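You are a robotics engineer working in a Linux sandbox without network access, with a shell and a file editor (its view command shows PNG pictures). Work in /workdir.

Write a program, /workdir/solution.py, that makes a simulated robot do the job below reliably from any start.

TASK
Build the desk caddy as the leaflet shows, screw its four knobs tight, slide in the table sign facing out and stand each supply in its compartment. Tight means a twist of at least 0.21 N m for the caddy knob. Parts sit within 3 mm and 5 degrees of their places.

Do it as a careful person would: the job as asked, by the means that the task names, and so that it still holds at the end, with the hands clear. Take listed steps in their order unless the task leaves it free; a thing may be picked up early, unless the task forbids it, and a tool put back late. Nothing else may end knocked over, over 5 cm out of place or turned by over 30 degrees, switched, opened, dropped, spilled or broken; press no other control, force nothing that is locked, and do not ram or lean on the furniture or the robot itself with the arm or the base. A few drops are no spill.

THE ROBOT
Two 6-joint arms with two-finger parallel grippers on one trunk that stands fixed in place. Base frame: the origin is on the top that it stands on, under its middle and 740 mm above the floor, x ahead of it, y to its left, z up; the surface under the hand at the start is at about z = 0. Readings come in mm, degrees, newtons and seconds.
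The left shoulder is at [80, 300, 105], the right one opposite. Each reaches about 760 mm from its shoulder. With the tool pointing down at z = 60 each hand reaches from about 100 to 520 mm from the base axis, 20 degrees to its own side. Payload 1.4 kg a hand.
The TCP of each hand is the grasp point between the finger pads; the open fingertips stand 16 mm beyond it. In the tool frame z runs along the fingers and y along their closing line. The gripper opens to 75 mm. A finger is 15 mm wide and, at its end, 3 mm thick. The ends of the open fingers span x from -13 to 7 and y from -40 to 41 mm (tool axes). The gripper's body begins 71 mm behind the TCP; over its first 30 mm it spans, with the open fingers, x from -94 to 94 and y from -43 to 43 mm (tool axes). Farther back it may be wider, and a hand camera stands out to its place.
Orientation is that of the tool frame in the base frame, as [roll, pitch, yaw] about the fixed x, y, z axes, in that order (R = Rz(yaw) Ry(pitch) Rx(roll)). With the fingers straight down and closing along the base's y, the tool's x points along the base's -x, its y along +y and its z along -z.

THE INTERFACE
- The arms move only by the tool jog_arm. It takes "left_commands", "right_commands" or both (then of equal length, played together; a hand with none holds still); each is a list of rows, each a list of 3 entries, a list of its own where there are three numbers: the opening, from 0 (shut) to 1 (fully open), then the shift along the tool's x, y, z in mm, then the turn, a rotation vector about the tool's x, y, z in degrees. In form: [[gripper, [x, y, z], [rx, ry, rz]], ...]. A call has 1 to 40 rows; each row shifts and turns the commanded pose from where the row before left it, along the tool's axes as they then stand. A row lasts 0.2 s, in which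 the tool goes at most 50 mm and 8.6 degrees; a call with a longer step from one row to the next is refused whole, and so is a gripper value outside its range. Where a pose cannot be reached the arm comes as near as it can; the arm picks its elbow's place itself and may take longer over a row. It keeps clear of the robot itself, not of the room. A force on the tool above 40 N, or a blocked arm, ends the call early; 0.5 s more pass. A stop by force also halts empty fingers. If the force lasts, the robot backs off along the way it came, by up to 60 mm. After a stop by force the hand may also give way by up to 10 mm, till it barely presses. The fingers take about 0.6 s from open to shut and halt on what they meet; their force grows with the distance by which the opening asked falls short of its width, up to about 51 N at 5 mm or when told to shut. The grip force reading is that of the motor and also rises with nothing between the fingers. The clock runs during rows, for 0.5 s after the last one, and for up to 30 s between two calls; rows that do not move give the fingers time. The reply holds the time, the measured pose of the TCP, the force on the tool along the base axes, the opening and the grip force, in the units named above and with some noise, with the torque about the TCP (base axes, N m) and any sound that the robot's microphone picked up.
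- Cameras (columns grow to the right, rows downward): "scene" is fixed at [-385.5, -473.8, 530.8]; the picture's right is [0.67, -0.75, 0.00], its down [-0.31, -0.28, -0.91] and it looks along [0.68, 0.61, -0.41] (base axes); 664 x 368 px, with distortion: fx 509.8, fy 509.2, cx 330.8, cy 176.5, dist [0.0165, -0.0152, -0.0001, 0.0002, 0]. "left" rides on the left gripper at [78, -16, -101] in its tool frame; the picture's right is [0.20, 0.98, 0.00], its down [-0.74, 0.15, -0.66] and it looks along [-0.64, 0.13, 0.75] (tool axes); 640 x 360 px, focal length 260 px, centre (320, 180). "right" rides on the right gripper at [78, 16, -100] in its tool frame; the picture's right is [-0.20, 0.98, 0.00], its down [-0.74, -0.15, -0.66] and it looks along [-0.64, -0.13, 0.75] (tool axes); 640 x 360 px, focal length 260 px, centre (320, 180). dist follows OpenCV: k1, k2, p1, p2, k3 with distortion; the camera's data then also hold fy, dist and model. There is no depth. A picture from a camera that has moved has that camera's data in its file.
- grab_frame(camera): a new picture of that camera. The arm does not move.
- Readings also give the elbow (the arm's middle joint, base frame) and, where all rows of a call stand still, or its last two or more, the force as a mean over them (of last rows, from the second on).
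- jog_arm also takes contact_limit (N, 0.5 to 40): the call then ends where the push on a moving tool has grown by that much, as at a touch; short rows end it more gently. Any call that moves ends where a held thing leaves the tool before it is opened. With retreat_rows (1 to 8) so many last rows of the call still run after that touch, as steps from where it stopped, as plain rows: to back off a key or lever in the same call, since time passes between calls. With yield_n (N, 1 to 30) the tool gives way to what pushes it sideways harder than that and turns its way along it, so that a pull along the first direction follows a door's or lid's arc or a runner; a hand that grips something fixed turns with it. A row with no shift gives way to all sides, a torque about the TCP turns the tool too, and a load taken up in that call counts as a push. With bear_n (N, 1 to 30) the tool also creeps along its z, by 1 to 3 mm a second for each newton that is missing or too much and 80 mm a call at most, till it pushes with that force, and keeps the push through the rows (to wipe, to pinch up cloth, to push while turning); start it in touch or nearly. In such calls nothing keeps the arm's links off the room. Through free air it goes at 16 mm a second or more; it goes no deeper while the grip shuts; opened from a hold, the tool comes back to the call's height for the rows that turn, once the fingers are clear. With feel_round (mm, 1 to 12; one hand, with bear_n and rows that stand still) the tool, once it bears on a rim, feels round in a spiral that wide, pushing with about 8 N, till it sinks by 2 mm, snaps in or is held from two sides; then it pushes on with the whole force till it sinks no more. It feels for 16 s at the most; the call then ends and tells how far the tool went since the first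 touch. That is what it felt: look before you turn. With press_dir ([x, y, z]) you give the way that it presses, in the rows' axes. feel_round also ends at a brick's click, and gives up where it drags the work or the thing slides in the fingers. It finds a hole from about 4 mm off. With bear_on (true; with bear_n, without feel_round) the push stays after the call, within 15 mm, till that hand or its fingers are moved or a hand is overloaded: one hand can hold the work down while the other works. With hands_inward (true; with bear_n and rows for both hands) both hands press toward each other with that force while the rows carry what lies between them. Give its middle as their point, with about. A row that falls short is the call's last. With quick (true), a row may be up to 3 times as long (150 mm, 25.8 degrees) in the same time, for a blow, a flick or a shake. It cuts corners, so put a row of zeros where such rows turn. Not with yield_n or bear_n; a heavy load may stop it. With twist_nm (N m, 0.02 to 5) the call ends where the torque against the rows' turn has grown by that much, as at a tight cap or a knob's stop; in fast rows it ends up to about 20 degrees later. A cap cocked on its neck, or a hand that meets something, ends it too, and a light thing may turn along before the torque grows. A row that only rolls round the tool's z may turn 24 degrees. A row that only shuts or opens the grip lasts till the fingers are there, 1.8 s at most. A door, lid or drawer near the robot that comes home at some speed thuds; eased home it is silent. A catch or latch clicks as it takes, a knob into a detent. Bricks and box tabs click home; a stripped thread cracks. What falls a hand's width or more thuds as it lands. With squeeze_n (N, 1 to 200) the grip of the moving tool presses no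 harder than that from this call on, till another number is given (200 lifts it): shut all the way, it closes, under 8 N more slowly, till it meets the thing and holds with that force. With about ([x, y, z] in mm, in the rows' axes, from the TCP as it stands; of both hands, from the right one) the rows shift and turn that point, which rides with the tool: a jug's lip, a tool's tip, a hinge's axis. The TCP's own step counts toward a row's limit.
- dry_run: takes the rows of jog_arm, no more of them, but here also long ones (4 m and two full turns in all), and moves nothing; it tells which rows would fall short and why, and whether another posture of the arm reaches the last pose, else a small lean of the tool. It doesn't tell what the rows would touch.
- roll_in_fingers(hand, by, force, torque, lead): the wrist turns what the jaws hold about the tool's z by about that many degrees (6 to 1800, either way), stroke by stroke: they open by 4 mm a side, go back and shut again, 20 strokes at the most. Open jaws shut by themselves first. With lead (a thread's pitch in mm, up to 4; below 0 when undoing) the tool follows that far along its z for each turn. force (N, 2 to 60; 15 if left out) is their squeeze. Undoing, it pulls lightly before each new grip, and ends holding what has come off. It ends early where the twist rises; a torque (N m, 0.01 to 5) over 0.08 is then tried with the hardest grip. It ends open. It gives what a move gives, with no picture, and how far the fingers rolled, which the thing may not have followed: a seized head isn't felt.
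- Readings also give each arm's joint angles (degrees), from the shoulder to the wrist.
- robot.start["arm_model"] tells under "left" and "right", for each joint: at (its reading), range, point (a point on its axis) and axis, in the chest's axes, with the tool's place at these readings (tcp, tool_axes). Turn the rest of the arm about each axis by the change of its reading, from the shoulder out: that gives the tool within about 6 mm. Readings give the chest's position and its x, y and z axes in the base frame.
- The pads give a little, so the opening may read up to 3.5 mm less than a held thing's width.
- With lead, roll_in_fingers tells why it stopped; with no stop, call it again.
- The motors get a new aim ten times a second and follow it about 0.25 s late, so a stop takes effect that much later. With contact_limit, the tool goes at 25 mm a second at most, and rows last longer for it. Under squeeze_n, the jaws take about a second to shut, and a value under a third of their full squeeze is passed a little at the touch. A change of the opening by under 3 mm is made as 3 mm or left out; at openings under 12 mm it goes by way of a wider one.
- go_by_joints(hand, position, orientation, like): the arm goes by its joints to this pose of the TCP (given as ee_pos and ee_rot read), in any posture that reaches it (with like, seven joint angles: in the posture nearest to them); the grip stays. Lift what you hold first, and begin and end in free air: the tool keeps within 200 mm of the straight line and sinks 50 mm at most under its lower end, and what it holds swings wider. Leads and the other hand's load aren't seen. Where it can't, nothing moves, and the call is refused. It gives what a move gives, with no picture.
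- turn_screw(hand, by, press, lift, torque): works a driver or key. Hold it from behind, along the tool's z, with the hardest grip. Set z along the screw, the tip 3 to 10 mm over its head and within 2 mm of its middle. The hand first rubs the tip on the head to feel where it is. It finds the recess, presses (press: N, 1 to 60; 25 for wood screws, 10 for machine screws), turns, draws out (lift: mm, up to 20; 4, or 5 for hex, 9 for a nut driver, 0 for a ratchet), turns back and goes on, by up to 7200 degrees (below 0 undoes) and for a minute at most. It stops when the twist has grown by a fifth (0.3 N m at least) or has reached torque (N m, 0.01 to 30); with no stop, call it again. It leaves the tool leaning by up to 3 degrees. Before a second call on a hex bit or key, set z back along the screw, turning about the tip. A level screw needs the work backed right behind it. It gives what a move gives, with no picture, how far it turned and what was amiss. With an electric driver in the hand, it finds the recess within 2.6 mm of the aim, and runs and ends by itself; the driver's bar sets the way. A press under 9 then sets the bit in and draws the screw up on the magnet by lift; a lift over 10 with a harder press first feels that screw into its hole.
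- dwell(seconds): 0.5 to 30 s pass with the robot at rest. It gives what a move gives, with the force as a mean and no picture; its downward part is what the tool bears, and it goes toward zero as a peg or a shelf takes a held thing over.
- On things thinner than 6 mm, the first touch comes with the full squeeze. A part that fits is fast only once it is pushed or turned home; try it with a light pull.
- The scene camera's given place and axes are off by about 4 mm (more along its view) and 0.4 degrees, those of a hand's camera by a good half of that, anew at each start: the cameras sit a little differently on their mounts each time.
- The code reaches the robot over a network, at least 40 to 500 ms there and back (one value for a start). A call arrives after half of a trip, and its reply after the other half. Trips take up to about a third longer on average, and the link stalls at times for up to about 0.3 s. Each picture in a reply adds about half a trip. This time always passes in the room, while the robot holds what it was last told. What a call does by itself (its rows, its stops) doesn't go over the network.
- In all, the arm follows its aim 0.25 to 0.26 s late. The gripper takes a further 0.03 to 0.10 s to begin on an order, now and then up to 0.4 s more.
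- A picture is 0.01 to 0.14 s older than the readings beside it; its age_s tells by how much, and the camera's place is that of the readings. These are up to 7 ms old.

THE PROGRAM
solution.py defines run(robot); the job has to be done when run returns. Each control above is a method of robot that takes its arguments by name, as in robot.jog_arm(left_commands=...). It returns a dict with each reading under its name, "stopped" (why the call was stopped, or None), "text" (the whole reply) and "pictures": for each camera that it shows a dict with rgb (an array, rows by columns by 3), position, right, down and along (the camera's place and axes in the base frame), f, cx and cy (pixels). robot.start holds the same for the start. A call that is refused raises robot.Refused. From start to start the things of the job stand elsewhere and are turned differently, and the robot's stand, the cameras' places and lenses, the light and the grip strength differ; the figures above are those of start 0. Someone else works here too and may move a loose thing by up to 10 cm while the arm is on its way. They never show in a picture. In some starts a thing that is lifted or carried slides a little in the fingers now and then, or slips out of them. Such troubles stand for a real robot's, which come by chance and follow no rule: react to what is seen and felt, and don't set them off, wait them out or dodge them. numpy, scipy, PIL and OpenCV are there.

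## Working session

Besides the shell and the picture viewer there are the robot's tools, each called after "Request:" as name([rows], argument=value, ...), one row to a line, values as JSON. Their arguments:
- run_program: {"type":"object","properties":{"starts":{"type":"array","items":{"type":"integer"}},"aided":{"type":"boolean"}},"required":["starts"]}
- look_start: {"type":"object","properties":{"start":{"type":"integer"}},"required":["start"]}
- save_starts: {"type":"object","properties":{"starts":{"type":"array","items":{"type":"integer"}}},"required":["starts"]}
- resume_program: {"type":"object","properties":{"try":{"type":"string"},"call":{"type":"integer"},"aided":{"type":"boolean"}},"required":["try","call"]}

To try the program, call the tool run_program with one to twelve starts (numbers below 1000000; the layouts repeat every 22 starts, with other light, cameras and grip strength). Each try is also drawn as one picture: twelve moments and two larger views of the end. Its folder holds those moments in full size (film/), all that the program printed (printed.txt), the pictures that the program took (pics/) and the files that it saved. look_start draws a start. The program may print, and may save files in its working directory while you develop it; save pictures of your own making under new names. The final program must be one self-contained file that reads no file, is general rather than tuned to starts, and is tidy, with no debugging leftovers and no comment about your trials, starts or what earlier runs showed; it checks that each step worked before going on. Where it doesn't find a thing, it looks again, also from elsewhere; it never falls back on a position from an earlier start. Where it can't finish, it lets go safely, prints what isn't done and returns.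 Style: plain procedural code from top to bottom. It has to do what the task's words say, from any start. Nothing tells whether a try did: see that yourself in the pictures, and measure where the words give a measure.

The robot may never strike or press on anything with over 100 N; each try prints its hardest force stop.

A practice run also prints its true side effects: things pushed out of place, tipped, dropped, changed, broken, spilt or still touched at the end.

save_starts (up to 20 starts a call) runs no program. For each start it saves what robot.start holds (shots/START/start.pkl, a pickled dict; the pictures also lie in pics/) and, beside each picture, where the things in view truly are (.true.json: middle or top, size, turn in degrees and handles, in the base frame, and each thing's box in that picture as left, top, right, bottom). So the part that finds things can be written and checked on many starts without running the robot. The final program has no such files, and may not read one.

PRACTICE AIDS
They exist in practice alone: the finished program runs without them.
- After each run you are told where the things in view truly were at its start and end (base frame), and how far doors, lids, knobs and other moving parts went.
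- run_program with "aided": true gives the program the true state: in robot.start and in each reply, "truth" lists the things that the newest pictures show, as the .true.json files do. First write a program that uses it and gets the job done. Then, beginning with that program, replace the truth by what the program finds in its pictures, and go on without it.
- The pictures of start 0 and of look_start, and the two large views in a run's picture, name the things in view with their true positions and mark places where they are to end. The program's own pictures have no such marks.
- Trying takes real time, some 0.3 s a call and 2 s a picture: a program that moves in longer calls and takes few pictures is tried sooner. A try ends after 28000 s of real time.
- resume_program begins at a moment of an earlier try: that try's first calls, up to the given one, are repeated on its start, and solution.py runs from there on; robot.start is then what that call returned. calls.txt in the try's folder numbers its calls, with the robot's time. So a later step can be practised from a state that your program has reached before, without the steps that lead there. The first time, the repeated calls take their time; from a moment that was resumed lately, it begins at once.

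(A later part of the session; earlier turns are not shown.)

```bash
cd /workdir && wc -l src/* && cat tools/build.py dev/hooks.py && cat src/a_geometry.py
```

```text
  145 src/a_geometry.py
  104 src/b_models.py
   80 src/bb_kinds.py
  217 src/c_vision.py
  243 src/d_motion.py
  273 src/e_looking.py
   76 src/f_survey.py
  171 src/g_finding.py
  169 src/h_planning.py
  312 src/i_skills.py
   68 src/z_main.py
 1858 total
import sys,glob,zlib,base64
# build.py [dev/exp.py [RUNDIR CALL]]  -> solution.py ; without arguments the clean final file
src=''.join(open(f).read() for f in sorted(glob.glob('/workdir/src/*.py')))
if len(sys.argv)>1:
    src+='\n'+open('/workdir/dev/hooks.py').read()
    if len(sys.argv)>2:
        d=glob.glob(f'/workdir/runs/{sys.argv[2]}*')[0]
        src+=f"\nSTATE_CALL={sys.argv[3]}\nSTATE='{base64.b64encode(zlib.compress(open(f'{d}/ck_{sys.argv[3]}.pkl','rb').read())).decode()}'\n"
    else: src+='\nSTATE=None\n'
    src+=open(sys.argv[1]).read()
    src+='''
def run(robot):
    try: main(robot)
    except Exception: traceback.print_exc(file=__import__('sys').stdout)
    finally: finish()
'''
else:
    import re
    src=re.sub(r'(?m)^ *(note|checkpoint)\(.*\n','',src).rstrip()+'\n'
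compile(src,'solution.py','exec');open('/workdir/solution.py','w').write(src);print(len(src.splitlines()),'lines')
# ---- dev hooks
import pickle,time,base64,zlib,traceback
np.set_printoptions(precision=2,suppress=True,linewidth=190)
LOG=[];DEV=dict(calls=0,t0=time.time(),t=0,ck=[])
def note(*a):
    print(f"[{DEV['calls']} {DEV['t']:.0f}s]",*[round(float(x),2) if isinstance(x,(float,np.floating)) else x for x in a])
def strip(job): return {k:v for k,v in job.items() if k not in('robot','views')}
def checkpoint(job,name):
    j=strip(job);j['reading']={k:v for k,v in j['reading'].items() if k!='pictures'}
    pickle.dump(j,open(f"ck_{DEV['calls']}.pkl",'wb'));note('CHECKPOINT',name)
class Spy:
    Refused=None
    def __init__(s,robot): s.r=robot;s.start=robot.start;s.Refused=robot.Refused
    def __getattr__(s,n):
        f=getattr(s.r,n)
        def g(**k):
            DEV['calls']+=1;r=f(**k);DEV['t']=r.get('t',DEV['t'])
            if r.get('truth') is not None: DEV['truth']=r['truth']
            if r.get('stopped'): note('STOPPED',n,r['stopped'][:150])
            LOG.append(('call',DEV['calls'],n,k,{a:b for a,b in r.items() if a!='pictures'}))
            return r
        return g
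_look=look
def look(job,hand):
    v=_look(job,hand)
    LOG.append(('view',DEV['calls'],dict(png=cv2.imencode('.png',v['rgb'].astype(np.uint8))[1],f=v['focal'],c=v['centre'],hand=hand,tint=job['tint'][hand],free=v['free'],joints=v['joints'],width=job['reading'][hand+'_gripper_width'],tool=v['tool'],camera=v['camera'],
        things=[{k:(x.copy() if isinstance(x,np.ndarray) else x) for k,x in t.items() if k!='model'} for t in job['things']])))
    return v
_drive=drive
def drive(job,hand,path,rest=1,**o):
    a=job['aim'][hand].copy();q0=motor_joints(job,hand);r=_drive(job,hand,path,rest,**o)
    LOG.append(('drive',DEV['calls'],hand,a,np.array(path),q0,motor_joints(job,hand),o,r['stopped']));return r
def truth(name): return [(t['centre'],t.get('yaw'),t.get('tilt')) for t in DEV.get('truth',[]) if name in t['name']]
def finish():
    pickle.dump(LOG,open('log.pkl','wb'));note('real time',time.time()-DEV['t0'])
def restore(robot):
    job=pickle.loads(zlib.decompress(base64.b64decode(STATE)));job['robot']=Spy(robot);job['views']=[];DEV['calls']=STATE_CALL;return job
"""Builds the desk caddy: posts, walls, dividers, knobs, table sign and supplies.

Lengths are in mm, angles in degrees, poses are 4 x 4 matrices. Everything that is known about the
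robot and the table is kept in one dict, `job`.
"""
import cv2
import numpy as np
from scipy import ndimage
from scipy.optimize import least_squares
from scipy.spatial import ConvexHull, KDTree
from scipy.spatial.transform import Rotation

# ---------------------------------------------------------------- poses

X, Y, Z = 0, 1, 2
DOWN = np.diag([-1.0, 1.0, -1.0])


def spin(axis, degrees):
    """Rotation matrices about one of the three axes."""
    a = np.radians(degrees)
    i, j = (axis + 1) % 3, (axis + 2) % 3
    R = np.zeros(np.shape(a) + (3, 3))
    R[..., axis, axis] = 1
    R[..., i, i] = R[..., j, j] = np.cos(a)
    R[..., j, i], R[..., i, j] = np.sin(a), -np.sin(a)
    return R


def pose(place=(0, 0, 0), R=np.eye(3)):
    T = np.zeros(np.broadcast_shapes(np.shape(place)[:-1], R.shape[:-2]) + (4, 4))
    T[..., :3, :3], T[..., :3, 3], T[..., 3, 3] = R, place, 1
    return T


def upright(x, y, z=0.0, yaw=0.0):
    return pose([x, y, z], spin(Z, yaw))


def inv(T):
    R = np.swapaxes(T[..., :3, :3], -1, -2)
    return pose(-np.einsum("...ij,...j->...i", R, T[..., :3, 3]), R)


def apply(T, points):
    return points @ np.swapaxes(T[..., :3, :3], -1, -2) + (T[:3, 3] if T.ndim == 2 else T[..., None, :3, 3])


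def raised(T, height):
    return pose([0, 0, height]) @ T


def turned(T, degrees):
    """T turned about the vertical through its origin."""
    return pose(T[..., :3, 3], spin(Z, np.array(degrees, float)) @ T[..., :3, :3])


def yaw_of(T):
    return np.degrees(np.arctan2(T[1, 0], T[0, 0]))


def levelled(T, rest):
    """The pose nearest to T in which a thing rests on the table as it does in the pose rest."""
    return pose(T[:3, 3] * [1, 1, 0]) @ turned(rest, yaw_of(T @ inv(rest)))


def wrap(degrees, period=360):
    return (degrees + period / 2) % period - period / 2


def nudge(T, step):
    """T moved in its own axes by three shifts and a rotation vector."""
    return T @ pose(step[:3], Rotation.from_rotvec(step[3:], degrees=True).as_matrix())


def offset(A, B):
    """The step that nudges A to B."""
    D = inv(A) @ B
    return np.concatenate([D[..., :3, 3], Rotation.from_matrix(D[..., :3, :3]).as_rotvec(degrees=True)], -1)


def between(A, B, count):
    """Poses on the straight way from A to B, without A."""
    return np.array([nudge(A, offset(A, B) * k / count) for k in range(1, count + 1)])


def ramp(x, zero, one):
    return np.clip((x - zero) / (one - zero), 0, 1)


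def band(x, a, b, c, d):
    return np.minimum(ramp(x, a, b), ramp(x, d, c))


# ---------------------------------------------------------------- the arms' kinematics

SIDE = {"left": 1, "right": -1}
LOWEST = np.array([-148, -88, 16, -88, 2, -118.0])
HIGHEST = np.array([173, 118, 147, 88, 178, 118.0])
UPPER_ARM, FOREARM, FOREARM_BEND, WRIST_LINK, SHOULDER_OUT = 264.0, 252.24, 13.76, 74.0, 20.0
WRIST_IN_TOOL = np.array([-44.0, 0.0, -166.3])


def arm_root(hand):
    return np.array([60.0, 300.0 * SIDE[hand], 105.0])


def arm_chain(hand, q):
    """Shoulder, elbow and the two wrist joints at the joint angles q, and the tool's pose."""
    q = np.moveaxis(np.asarray(q, float), -1, 0)
    swing, pitch = spin(Z, -SIDE[hand] * q[0]), q[1] + q[2] + q[3] - 180
    joints = [arm_root(hand) + SHOULDER_OUT * swing[..., X]]
    for length, angle in ((UPPER_ARM, q[1]), (FOREARM, q[1] + q[2] - FOREARM_BEND), (-WRIST_LINK, pitch)):
        joints.append(joints[-1] + length * (swing @ spin(Y, angle))[..., Z])
    R = swing @ spin(Y, pitch) @ spin(X, SIDE[hand] * (q[4] - 90)) @ spin(Z, SIDE[hand] * q[5]) @ DOWN
    return joints, pose(joints[-1] - R @ WRIST_IN_TOOL, R)


def tool_at(hand, q):
    return arm_chain(hand, q)[1]


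def joints_for(hand, T):
    """Joint angles for the tool pose T; not a number where it is too far away."""
    wrist = T[..., :3, 3] + T[..., :3, :3] @ WRIST_IN_TOOL - arm_root(hand)
    swing = np.degrees(np.arctan2(wrist[..., Y], wrist[..., X]))
    M = spin(Z, -swing) @ T[..., :3, :3] @ DOWN
    pitch = np.arctan2(M[..., 0, 2], M[..., 2, 2])
    lean = np.degrees(np.arcsin(np.clip(-M[..., 1, 2], -1, 1)))
    roll = np.degrees(np.arctan2(M[..., 1, 0], M[..., 1, 1]))
    out = np.hypot(wrist[..., X], wrist[..., Y]) - SHOULDER_OUT + WRIST_LINK * np.sin(pitch)
    up = wrist[..., Z] + WRIST_LINK * np.cos(pitch)
    cosine = (out ** 2 + up ** 2 - UPPER_ARM ** 2 - FOREARM ** 2) / (2 * UPPER_ARM * FOREARM)
    bend = np.arccos(np.where(np.abs(cosine) <= 1, cosine, np.nan))
    shoulder = np.degrees(np.arctan2(out, up) - np.arctan2(FOREARM * np.sin(bend), UPPER_ARM + FOREARM * cosine))
    elbow = np.degrees(bend) + FOREARM_BEND
    s = SIDE[hand]
    return np.stack([-s * swing, shoulder, elbow, 180 + np.degrees(pitch) - shoulder - elbow, 90 + s * lean, s * roll], -1)


def joint_room(q):
    """Degrees left to the nearest joint limit."""
    return np.nan_to_num(np.minimum(q - LOWEST, HIGHEST - q).min(-1), nan=-999)
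```

```bash
cd /workdir && cat src/b_models.py src/bb_kinds.py
```

```text
# ---------------------------------------------------------------- shapes of the things

TABLE, WOOD, BROWN, RED, YELLOW, GREEN, BLUE, TEAL, WHITE, ORANGE, PURPLE, BLACK, OTHER = range(13)


def make_model(boxes=(), cylinders=(), hulls=(), lines=(), step=2.5):
    """A shape with points along its edges.

    Boxes are (x0, x1, y0, y1, z0, z1, colour), upright cylinders (x, y, radius, z0, z1, colour),
    hulls are corner lists of black convex pieces, and lines are further edges (from, to).
    """
    boxes, cylinders = np.array(boxes, float).reshape(-1, 7), np.array(cylinders, float).reshape(-1, 6)
    low, high = np.minimum(boxes[:, 0:6:2], boxes[:, 1:6:2]), np.maximum(boxes[:, 0:6:2], boxes[:, 1:6:2])
    points, directions, unit = [np.zeros((0, 3))], [np.zeros((0, 3))], np.eye(3)
    for lo, hi in zip(low, high):
        for i in np.flatnonzero(hi - lo >= 2):
            j, k = (i + 1) % 3, (i + 2) % 3
            around = 0.01 * np.array([a * unit[j] + b * unit[k] for a in (-1, 1) for b in (-1, 1)])
            for u, v in ((lo[j], lo[k]), (lo[j], hi[k]), (hi[j], lo[k]), (hi[j], hi[k])):
                p = spaced(lo[i], hi[i], step)[:, None] * unit[i] + u * unit[j] + v * unit[k]
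                near = (p[:, None] + around)[:, :, None]
                filled = ((near > low) & (near < high)).all(3).any(2).sum(1)
                p = p[(filled == 1) | ((filled == 3) & ((hi - lo).min() > 0.5))]
                points.append(p)
                directions.append(np.tile(unit[i], (len(p), 1)))
    for x, y, radius, z0, z1, _ in cylinders:
        rim = spin(Z, spaced(0, 360, min(30, np.degrees(step / radius))))
        for z in (z0, z1) if z1 - z0 > 0.5 else (z1,):
            points.append([x, y, z] + radius * rim[..., X])
            directions.append(rim[..., Y])
    for a, b in np.array(lines, float):
        length = np.linalg.norm(b - a)
        points.append(a + spaced(0, 1, step / length)[:, None] * (b - a))
        directions.append(np.tile((b - a) / length, (len(points[-1]), 1)))
    points = np.vstack(points)
    return dict(boxes=boxes, low=low, high=high, cylinders=cylinders, step=step,
                hulls=[ConvexHull(corners).equations for corners in hulls],
                colours=np.r_[boxes[:, 6], cylinders[:, 5], [BLACK] * len(hulls)].astype(int),
                points=points, directions=np.vstack(directions), bounds=(points.min(0), points.max(0)))


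def spaced(start, end, step):
    count = max(4, int((end - start) / step))
    return start + (np.arange(count) + 0.5) / count * (end - start)


def mirrored(boxes):
    return boxes + [(-b[1], -b[0]) + b[2:] for b in boxes]


def joined(parts):
    """One model from (model, pose) pairs that are turned by quarter turns only."""
    boxes, cylinders = [], []
    for model, T in parts:
        for lo, hi, colour in zip(apply(T, model["low"]), apply(T, model["high"]), model["colours"]):
            boxes.append([*np.c_[lo, hi].ravel().round(3), colour])
        for x, y, radius, z0, z1, colour in model["cylinders"]:
            cylinders.append([*apply(T, np.array([x, y, 0]))[:2], radius, z0 + T[2, 3], z1 + T[2, 3], colour])
    return make_model(boxes, cylinders, step=3.0)


def finger_model(width):
    """Both fingers at this opening and the gripper's body, in the tool frame."""
    tip, knee, shoulder = (7.06, 2.08, 13.37), (7.96, 6.43, -14.79), (9.02, 21.45, -53.51)
    end, far_knee, far_top = (2.97, 0, 17.01), (-9.22, 0, 10.79), (-44.91, 0, -40.53)
    lower = [tip, knee, end, far_knee, (7.06, 0, 13.4), (7.96, 0, -14.8), (-27, 0, -14.8), (-27, 3, -14.8)]
    upper = [knee, shoulder, far_top, (7.96, 0, -14.8), (-27, 0, -14.8), (14, 0, -68), (14, 26, -66), (-50, 0, -68)]
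    hulls, lines = [], []
    for s in (1, -1):
        flip, shift = np.array([1, s, 1]), np.array([0, s * width / 2, 0])
        hulls += [np.array(corners) * flip + shift for corners in (lower, upper)]
        lines += list(np.array([(tip, knee), (knee, shoulder), (far_knee, far_top)]) * flip + shift)
    hulls.append([(x, y, z) for x in (-60, 12) for y in (-36, 36) for z in (-110, -70)])
    return make_model(hulls=hulls, lines=lines)


STUD, FLOOR, POCKET_FLOOR, RIM, STUD_TOP = 54.0, 10.0, 6.6, 72.0, 80.0
CORNERS = [(-STUD, -STUD), (STUD, -STUD), (STUD, STUD), (-STUD, STUD)]
BASE = make_model(
    [(-70, 70, -70, 70, 0, POCKET_FLOOR, WOOD)]
    + [b + (POCKET_FLOOR, FLOOR, WOOD) for b in ((-70, 70, -41.5, 41.5), (-41.5, 41.5, -70, 70), (-70, 70, 66.5, 70),
                                                 (-70, 70, -70, -66.5), (66.5, 70, -70, 70), (-70, -66.5, -70, 70))]
    + [(-36, 36, -68.2, -58, FLOOR, FLOOR + 0.1, RED), (58, 68.2, -36, 36, FLOOR, FLOOR + 0.1, YELLOW),
       (-36, 36, 58, 68.2, FLOOR, FLOOR + 0.1, GREEN), (-68.2, -58, -36, 36, FLOOR, FLOOR + 0.1, BLUE)],
    [(x, y, radius, z0, z1, OTHER) for x, y in CORNERS for radius, z0, z1 in ((2.7, POCKET_FLOOR, 72), (2.9, 72, 79.6))],
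    step=3.0)
POST = make_model([(-12, 6, -12, 6, 0, 66, BROWN), (-12, 12, -12, -3, 0, 66, BROWN), (-12, -3, -12, 12, 0, 66, BROWN),
                   (3, 12, 3, 12, 0, 66, BROWN)], [(0, 0, 3.4, 66, 66.1, OTHER)], step=2.0)
SOLID_POST = make_model([(-12, 12, -12, 12, 0, 66, BROWN)])
WALL = {colour: make_model([(-47.5, 47.5, -2.5, 2.5, 0, 62, colour)] + mirrored([(2.5, 6.3, 2.5, 6.3, 0, 62, colour)]))
        for colour in (YELLOW, GREEN, BLUE)}
WALL[RED] = make_model([(-47.5, 47.5, -2.5, 2.5, 0, 62, RED), (-27.8, 27.8, -9, -2.5, 8, 11, RED)] + mirrored(
    [(2.5, 6.3, 2.5, 6.3, 0, 62, RED), (24.8, 27.8, -9, -2.5, 11, 62, RED), (20.5, 24.8, -9, -6.7, 11, 62, RED)]))
LOWER = make_model([(-51, 51, -2, 2, 0, 30, WHITE)] + mirrored([(2.5, 51, -2, 2, 30, 60, WHITE)]))
UPPER = make_model([(-51, 51, -2, 2, 30, 60, TEAL)] + mirrored([(2.5, 51, -2, 2, 0, 30, TEAL)]))
SIGN = make_model([(-24, 24, -1.4, 1.5, 0, 50, WOOD), (-23, 23, -1.5, -1.4, 1, 37, WHITE), (-23, 23, -1.5, -1.4, 37, 49, BLACK)], step=2.0)
KNOB = make_model(cylinders=[(0, 0, 13.8, 0, 11, BLACK), (0, 0, 11.5, 11, 14.3, BLACK)], step=2.0)
CRAYONS = make_model(cylinders=[(0, 0, 20.2, 0, 84, ORANGE), (0, 0, 20.5, 84, 102, ORANGE)])
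STICK = make_model(cylinders=[(0, 0, 14.6, 0, 12.5, WHITE), (0, 0, 15, 12.5, 110, PURPLE)])
PENCILS = make_model(cylinders=[(0, 0, 17.2, 0, 94, BLACK), (0, 0, 17.5, 94, 112, BLACK)])
BOTTLE = make_model(cylinders=[(0, 0, 19, 0, 15.7, WHITE), (0, 0, 19, 15.7, 67.5, TEAL), (0, 0, 19, 67.5, 90.4, WHITE),
                               (0, 0, 9, 90.4, 100.6, WHITE), (0, 0, 10.5, 100.6, 110.4, TEAL), (0, 0, 3, 110.4, 130, TEAL)])


# ---------------------------------------------------------------- the parts and supplies

def grasp_at(point, yaw=0, tilt=0, back=0):
    """The tool's pose in a thing's frame, with the middle of the pads at this point or back from it."""
    return pose(point, spin(Z, yaw) @ spin(Y, -tilt) @ DOWN) @ pose([2, 0, -back])


def grasps_round(height, step):
    return [grasp_at([0, 0, height], yaw, tilt, 7 * (tilt > 40)) for yaw in range(0, 360, step) for tilt in (-15, 0, 15, 30, 45, 60, 70)]


def grasps_across(height, xs=(0,), y=0, centred=False):
    """Grasps by the faces of a plate; a centred one has the fingers' broad part in the middle, not their pads."""
    return [upright(x, y, 0, yaw) @ grasp_at([(0.35 * tilt - 9) * centred, 0, height], 0, tilt)
            for x in xs for yaw in (0, 180) for tilt in (-15, 0, 10, 20, 30)]


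def kind(name, model, marks, grasps, thickness, seats, entry, count=1, look_alike=1,
         rack=False, handles=(), squeeze=200, steepest=35, swing=(), release=0):
    """What is known about one kind of thing.

    marks are points inside it, and look_alike counts the turns at which it looks much the same.
    seats are its places in the caddy; it begins to go in at entry above them and is let go at release.
    There the hand may tilt by steepest and must be able to turn by swing.
    handles are grasps by which it can move the caddy once it is built in.
    """
    return dict(name=name, model=model, marks=np.array(marks, float), colours=set(model["colours"]) - {OTHER},
                grasps=np.array(grasps), thickness=thickness, seats=np.array(seats), entry=entry, count=count,
                signs=np.zeros(look_alike), rack=rack, rests=[pose([0, 0, RACK_FLOOR * rack])], handles=np.array(handles),
                squeeze=squeeze, steepest=steepest, swing=swing, release=release,
                standoff=model["bounds"][1][Z] - grasps[0][Z, 3] + 42)


def rack_of(plate):
    """The part of a rack in which this plate stands."""
    reach = plate["model"]["bounds"][1][X] + 8
    return dict(model=make_model([(-reach, reach, -14, 14, -RACK_FLOOR, 13, BROWN)], step=20), pose=plate["pose"])


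def plate_marks(middle=44):
    return [(0, 0, middle)] + [(x, 0, z) for x in (-40, -15, 15, 40) for z in (36, 52)]


def wall_kind(name, colour, turn, grasps):
    return kind(name + " wall", WALL[colour], plate_marks(), grasps, 8.8, [upright(0, 0, 0, turn) @ upright(0, -STUD, FLOOR)],
                62.6, look_alike=2, rack=True, handles=grasps_across(56, (-24, 24), centred=True) if colour != RED else ())


def supply_kind(name, model, height, x, y):
    return kind(name, model, [(0, 0, z) for z in (55, 25, 40, 80, 95)], grasps_round(height, 15),
                2 * model["cylinders"][:, 2].max(), [upright(x, y, FLOOR, turn) for turn in range(0, 360, 15)], 62, squeeze=15)


RACK_FLOOR = 5.0
RACK_MARKS = [(x, y, 4) for x in (-22, 0, 22) for y in (-8, 8)]
POSTS = [kind("post", POST, [(0, 0, z) for z in (45, 30, 56)] + [(x, y, 50) for x in (-8, 8) for y in (-8, 8)],
              grasps_round(56, 90), 24, [upright(x, y, POCKET_FLOOR, 90 * k) for k, (x, y) in enumerate(CORNERS)], 73.5,
              count=4, look_alike=4, handles=grasps_round(56, 90))]
WALLS = [wall_kind("red", RED, 0, grasps_across(50, y=2.3, centred=True))] + [
    wall_kind(name, colour, turn, grasps_across(46, y=2.3)) for name, colour, turn in
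    (("yellow", YELLOW, 90), ("green", GREEN, 180), ("blue", BLUE, 270))]
LOWERS = [kind("lower divider", LOWER, plate_marks(24), grasps_across(44), 4,
               [upright(0, 0, FLOOR, turn) for turn in (0, 180)], 62, rack=True)]
UPPERS = [kind("upper divider", UPPER, plate_marks(), grasps_across(48, (-25, 25), centred=True), 4,
               [upright(0, 0, FLOOR, turn) for turn in (90, 270)], 62, rack=True)]
KNOBS = [kind("knob", KNOB, [(0, 0, 8)] + [(x, y, 7) for x in (-6, 6) for y in (-6, 6)],
              [grasp_at([0, 0, 8], yaw, tilt, 11.5) @ pose([-2, 0, 0]) for yaw in range(0, 360, 15) for tilt in (0, 20, 40)], 27.6,
              [upright(x, y, RIM + 0.6, turn) for x, y in CORNERS for turn in range(0, 360, 15)], 7.4,
              count=4, steepest=5, swing=(-50, -100))]
SIGNS = [kind("table sign", SIGN, [(x, 0, z) for x in (0, -17, 17) for z in (42, 28)],
              [grasp_at([0, 0, 41], yaw, tilt, 17) @ pose([-4, 0, 0]) for yaw in (0, 180) for tilt in (-15, 0, 15, 30)], 3,
              [upright(0, -58.6, 21)], 51, look_alike=2, rack=True, release=13)]
SUPPLIES = [supply_kind("glue bottle", BOTTLE, 82, 25, 25),
            supply_kind("crayon tube", CRAYONS, 88, -25, -25),
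            supply_kind("glue stick", STICK, 95, 25, -25),
            supply_kind("pencil tube", PENCILS, 98, -25, 25)]
STEPS = [POSTS, WALLS, LOWERS, UPPERS, KNOBS, SIGNS] + [[supply] for supply in SUPPLIES]
KINDS = SUPPLIES + WALLS + UPPERS + LOWERS + SIGNS + POSTS + KNOBS
```

```bash
cd /workdir && cat src/d_motion.py
```

```text
# ---------------------------------------------------------------- where the hands really are

def read_pose(reading, hand):
    return pose(reading[hand + "_ee_pos"], Rotation.from_euler("xyz", reading[hand + "_ee_rot"], degrees=True).as_matrix())


def motor_joints(job, hand):
    return joints_for(hand, read_pose(job["reading"], hand))


def true_pose(job, hand, q=None):
    """The fingers' real pose at these motor readings, or at the present ones."""
    error = job["error"][hand]
    return pose(error[6:]) @ tool_at(hand, (motor_joints(job, hand) if q is None else q) + error[:6])


def joints_to_reach(job, hand, T):
    """The motor readings at which the fingers really have the pose T."""
    error = job["error"][hand]
    return joints_for(hand, pose(-error[6:]) @ T) - error[:6]


def other(hand):
    return "left" if hand == "right" else "right"


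# ---------------------------------------------------------------- keeping clear

FINGER_BALLS = np.array([(3, 1.5, 13, 3), (-4, 1.5, 7, 3), (4, 2.5, 2, 4), (-11, 2, 0, 4), (2, 3, -12, 6), (-19, 2, -12, 6),
                         (0, 6, -28, 9), (-28, 4, -28, 8), (0, 10, -47, 13), (-36, 6, -50, 12), (2, 13, -60, 14)])
BODY_BALLS = np.array([(x, y, -90, 24) for x in (-70, -38, -4) for y in (-20, 20)] + [(-44, 0, -125, 45), (40, 0, -112, 16)])
MAST_BALLS = np.array([(0, 0, 5, 52), (0, 0, 55, 38)] + [(-0.34 * (z - 60), 0, z, 28) for z in range(90, 620, 30)])
COLUMN_BALLS = np.array([(60, y, z, 42) for y in (-300, 300) for z in (15, 45, 75, 105)])
PARKED = np.array([-15, -30, 85, 75, 90, 0.0])
LEAFLET_SLOPE, LEAFLET_HEIGHT, WRIST_OFF_AXIS = 0.4, 290, 65
NEAREST_LEAFLET, NEAREST_WALL = 400, 570
OVER_EVERYTHING, OVER_CLUTTER = 145, 65


def arm_balls(job, hand, q, width):
    """Centres and radii of balls that cover the hand, and of balls that cover the arm's links."""
    error = job["error"][hand]
    joints, T = arm_chain(hand, q + error[:6])
    fingers = [FINGER_BALLS * [1, s, 1, 1] + [0, s * width / 2, 0, 0] for s in (1, -1)]
    local = np.vstack(fingers + [BODY_BALLS, [[*apply(job["mount"][hand], np.array([0, 0, -10])), 28]]])
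    links = joints[:1] + [a + (b - a) * k / count for a, b, count in zip(joints, joints[1:], (5, 5, 1)) for k in range(1, count + 1)]
    return (apply(T, local[:, :3]) + error[6:], local[:, 3]), (np.stack(links, -2) + error[6:], np.full(len(links), 44.0))


def gap_to_thing(thing, centres, radii):
    model, local = thing["model"], apply(inv(thing["pose"]), centres)[..., None, :]
    beyond = np.maximum(model["low"] - local, local - model["high"])
    round_ones = model["cylinders"]
    beside = np.linalg.norm(local[..., :2] - round_ones[:, :2], axis=-1) - round_ones[:, 2]
    over = np.maximum(round_ones[:, 3] - local[..., Z], local[..., Z] - round_ones[:, 4])
    gaps = [np.linalg.norm(np.maximum(d, 0), axis=-1) + np.minimum(d.max(-1), 0) for d in (beyond, np.stack([beside, over], -1))]
    return (np.concatenate(gaps, -1).min(-1) - radii).min(-1)


def gap_to_balls(centres, radii, other_centres, other_radii):
    distance = np.linalg.norm(centres[..., :, None, :] - other_centres[..., None, :, :], axis=-1)
    return (distance - radii[:, None] - other_radii).min((-1, -2))


def gap_to_room(job, centres, radii):
    """Clearance from the leaflets that lean at the far side of the table and from the walls."""
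    x, y, z = np.moveaxis(centres, -1, 0)
    front, (right, left) = np.interp(y, *job["far edge"]), job["side edges"]
    leaflet = np.maximum((front + LEAFLET_SLOPE * z - x) / np.hypot(1, LEAFLET_SLOPE), z - LEAFLET_HEIGHT)
    return (np.minimum.reduce([leaflet, job["back wall"] - x, left - y, y - right]) - radii).min(-1)


def gap_to_fixtures(job, centres, radii):
    """Clearance from the room and from the camera's mast."""
    return np.minimum(gap_to_room(job, centres, radii), gap_to_balls(centres, radii, MAST_BALLS[:, :3], MAST_BALLS[:, 3]))


def gap_to_things(job, centres, radii, ignore=None):
    """For each row of balls, the least gap to what stands on the table."""
    gap = np.full(len(centres), 999.0)
    for thing in standing_things(job) + job["racks"]:
        near = np.linalg.norm(centres - thing["pose"][:3, 3], axis=-1) - radii < 190
        rows, columns = near.any(1), near.any(0)
        if rows.any() and thing is not ignore:
            gap[rows] = np.minimum(gap[rows], gap_to_thing(thing, centres[rows][:, columns], radii[columns]))
    return gap


def clearance(job, hand, q, width, load=None, ignore=None):
    """For each row of q, the least gap from the arm and its load to anything else, and their least height."""
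    (centres, radii), (links, link_radii) = arm_balls(job, hand, q, width)
    if load:
        carried = apply(true_pose(job, hand, q) @ load["grip"], load["model"]["points"][::3])
        centres, radii = np.concatenate([centres, carried], -2), np.r_[radii, np.zeros(carried.shape[-2])]
    lowest = (centres[..., Z] - radii).min(-1)
    gaps = [gap_to_balls(centres, radii, COLUMN_BALLS[:, :3], COLUMN_BALLS[:, 3]),
            gap_to_balls(centres, radii, links[..., :5, :], link_radii[:5]),
            ((links[..., -1, :] - arm_root(hand)) * spin(Z, -SIDE[hand] * q[..., 0])[..., X]).sum(-1) - WRIST_OFF_AXIS]
    centres, radii = np.concatenate([centres, links], -2), np.r_[radii, link_radii]
    gaps += [gap_to_fixtures(job, centres, radii), gap_to_things(job, centres, radii, ignore)]
    for their_centres, their_radii in arm_balls(job, other(hand), PARKED, 75):
        gaps.append(gap_to_balls(centres, radii, their_centres[::2], their_radii[::2] + 20 * (their_centres[::2, Z] > 200)))
    return np.nan_to_num([np.min(gaps, 0), lowest], nan=-999)


def standing_things(job):
    """What stands on the table by itself; parts that are built in belong to the caddy's shape."""
    return [t for t in job["things"] if t["state"] == "loose"]


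# ---------------------------------------------------------------- moving

FRICTION_LAG = np.array([0.35, 0.55, 0.4, 0.55, 0.6, 0.35])


def take_reading(job, hand, reading, resync):
    job["reading"] = reading
    now = motor_joints(job, hand)
    job["aim"][hand] = now if resync or reading["stopped"] else np.clip(job["aim"][hand], now - 2.5, now + 2.5)
    return reading


def drive(job, hand, path, rest=1, **options):
    """Leads the motors' aim through these joint angles, one row each, and lets the arm come to rest."""
    poses = tool_at(hand, np.vstack([job["aim"][hand], *path]))
    opening = float(np.clip(job["opening"][hand] / 75, 0, 1))
    rows = [[opening, step[:3].tolist(), step[3:].tolist()] for step in map(offset, poses[:-1], poses[1:])]
    rows += [[opening, [0, 0, 0], [0, 0, 0]]] * rest
    for first in range(0, len(rows), 40):
        reading = job["robot"].jog_arm(**{hand + "_commands": rows[first:first + 40]}, **options)
        reading["stopped"] = reading["stopped"] or "out of reach" in reading["text"]
        if reading["stopped"]:
            break
    job["aim"][hand] = path[-1] if len(path) else job["aim"][hand]
    return take_reading(job, hand, reading, "bear_n" in options or "yield_n" in options)


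def joint_path(hand, start, end, mm=42, degrees=7.5):
    """Joint angles from start to end, in even steps no longer than given."""
    fine = tool_at(hand, np.linspace(start, end, 13))
    steps = offset(fine[:-1], fine[1:]) * 12
    count = max(np.linalg.norm(steps[:, :3], axis=1).max() / mm, np.linalg.norm(steps[:, 3:], axis=1).max() / degrees)
    return np.linspace(start, end, int(count) + 2)[1:]


def straight_path(job, hand, start, end, mm=30, degrees=6):
    """Motor angles that lead the fingers straight from one real pose to another."""
    step = offset(start, end)
    count = int(max(np.linalg.norm(step[:3]) / mm, np.linalg.norm(step[3:]) / degrees)) + 1
    return joints_to_reach(job, hand, between(start, end, count))


def move_straight(job, hand, goal, mm=30, degrees=6, **options):
    path = straight_path(job, hand, true_pose(job, hand, job["aim"][hand]), goal, mm, degrees)
    if joint_room(path).min() < 0.2:
        raise RuntimeError("a pose is out of reach")
    return drive(job, hand, path, **options)


def lifted(hand, q, height, inward):
    """A posture with the wrist higher and nearer to the arm's root; the hand tilts outward as far as it has to."""
    T = tool_at(hand, q)
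    wrist = apply(T, WRIST_IN_TOOL)
    out = (wrist - arm_root(hand)) * [1, 1, 0]
    reach = np.linalg.norm(out)
    goal = wrist + [0, 0, height] - out / reach * min(inward, reach - 170)
    for tilt in range(0, 70, 5):
        R = Rotation.from_rotvec(np.cross(out / reach, [0, 0, 1]) * tilt, degrees=True).as_matrix() @ T[:3, :3]
        higher = joints_for(hand, pose(goal - R @ WRIST_IN_TOOL, R))
        if joint_room(higher) > min(1.0, joint_room(q)):
            return higher
    return q


def free_way(job, hand, start, end):
    """A path between two postures that keeps clear of everything and, away from its ends, well over the table; or None."""
    width, load = max(job["opening"][hand], job["reading"][hand + "_gripper_width"]), job["held"][hand]
    end_gaps, end_heights = clearance(job, hand, np.array([start, end]), width, load)
    for height, inward in ((0, 0), (40, 0), (80, 0), (130, 0), (80, 100), (180, 60), (130, 200), (220, 300)):
        stops = [start, lifted(hand, start, height, inward), lifted(hand, end, height, inward), end] if height else [start, end]
        fine = np.vstack([joint_path(hand, a, b, 15, 5) for a, b in zip(stops, stops[1:])])
        from_ends = np.linalg.norm(tool_at(hand, fine)[:, None, :3, 3] - tool_at(hand, np.array([start, end]))[:, :3, 3], axis=2)
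        gaps, heights = clearance(job, hand, fine, width, load)
        if ((gaps >= np.minimum(22, (end_gaps - 2 + 0.1 * from_ends).min(1))).all()
                and (heights >= np.minimum(job["floor"], (end_heights - 4 + 0.4 * from_ends).min(1))).all()):
            return np.vstack([joint_path(hand, a, b) for a, b in zip(stops, stops[1:])])
    return None


def travel_if_free(job, hand, q):
    """Takes the arm through free air to this posture, with the other one parked; tells whether there was a way."""
    path = free_way(job, hand, job["aim"][hand], q)
    if path is None:
        return False
    if job["at work"] == other(hand):
        park(job, other(hand))
    job["at work"] = hand
    if drive(job, hand, path)["stopped"]:
        raise RuntimeError("the arm was stopped on its way")
    return True


def travel(job, hand, q):
    if not travel_if_free(job, hand, q):
        raise RuntimeError("there is no free way")


def set_opening(job, hand, width, **options):
    job["opening"][hand] = width
    return drive(job, hand, [], **options)[hand + "_gripper_width"]


def park(job, hand):
    travel(job, hand, PARKED)
    job["at work"] = None


def usual_lag(lags):
    return np.mean([lag for lag, _ in lags[-4:]], 0)


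def approach(job, hand, goal, lags, back):
    """Backs off and comes to the goal with every joint well under way in the direction that it will keep.

    The joints' friction then leaves much the same lag behind the aim each time; lags collects it.
    """
    q = joints_to_reach(job, hand, goal)
    run_up = joints_to_reach(job, hand, pose(back) @ goal) - q
    sense = lags[0][1] if lags else np.where(run_up < 0, -1, 1)
    q = q + (usual_lag(lags) if lags else -FRICTION_LAG * sense)
    away = q + sense * np.maximum(np.abs(run_up), 1.3)
    if not min(joint_room(q), joint_room(away)) > 0.2:
        raise RuntimeError("a pose is out of reach")
    drive(job, hand, np.vstack([joint_path(hand, job["aim"][hand], away, 25, 5), [away], joint_path(hand, away, q, 3, 1)]))
    lags.append((job["aim"][hand] - motor_joints(job, hand), sense))


def carry_on(job, hand, shift, mm=8, **options):
    """Moves the aim straight on by this shift in the room's axes."""
    start = true_pose(job, hand, job["aim"][hand])
    return move_straight(job, hand, pose(shift) @ start, mm, **options)
```

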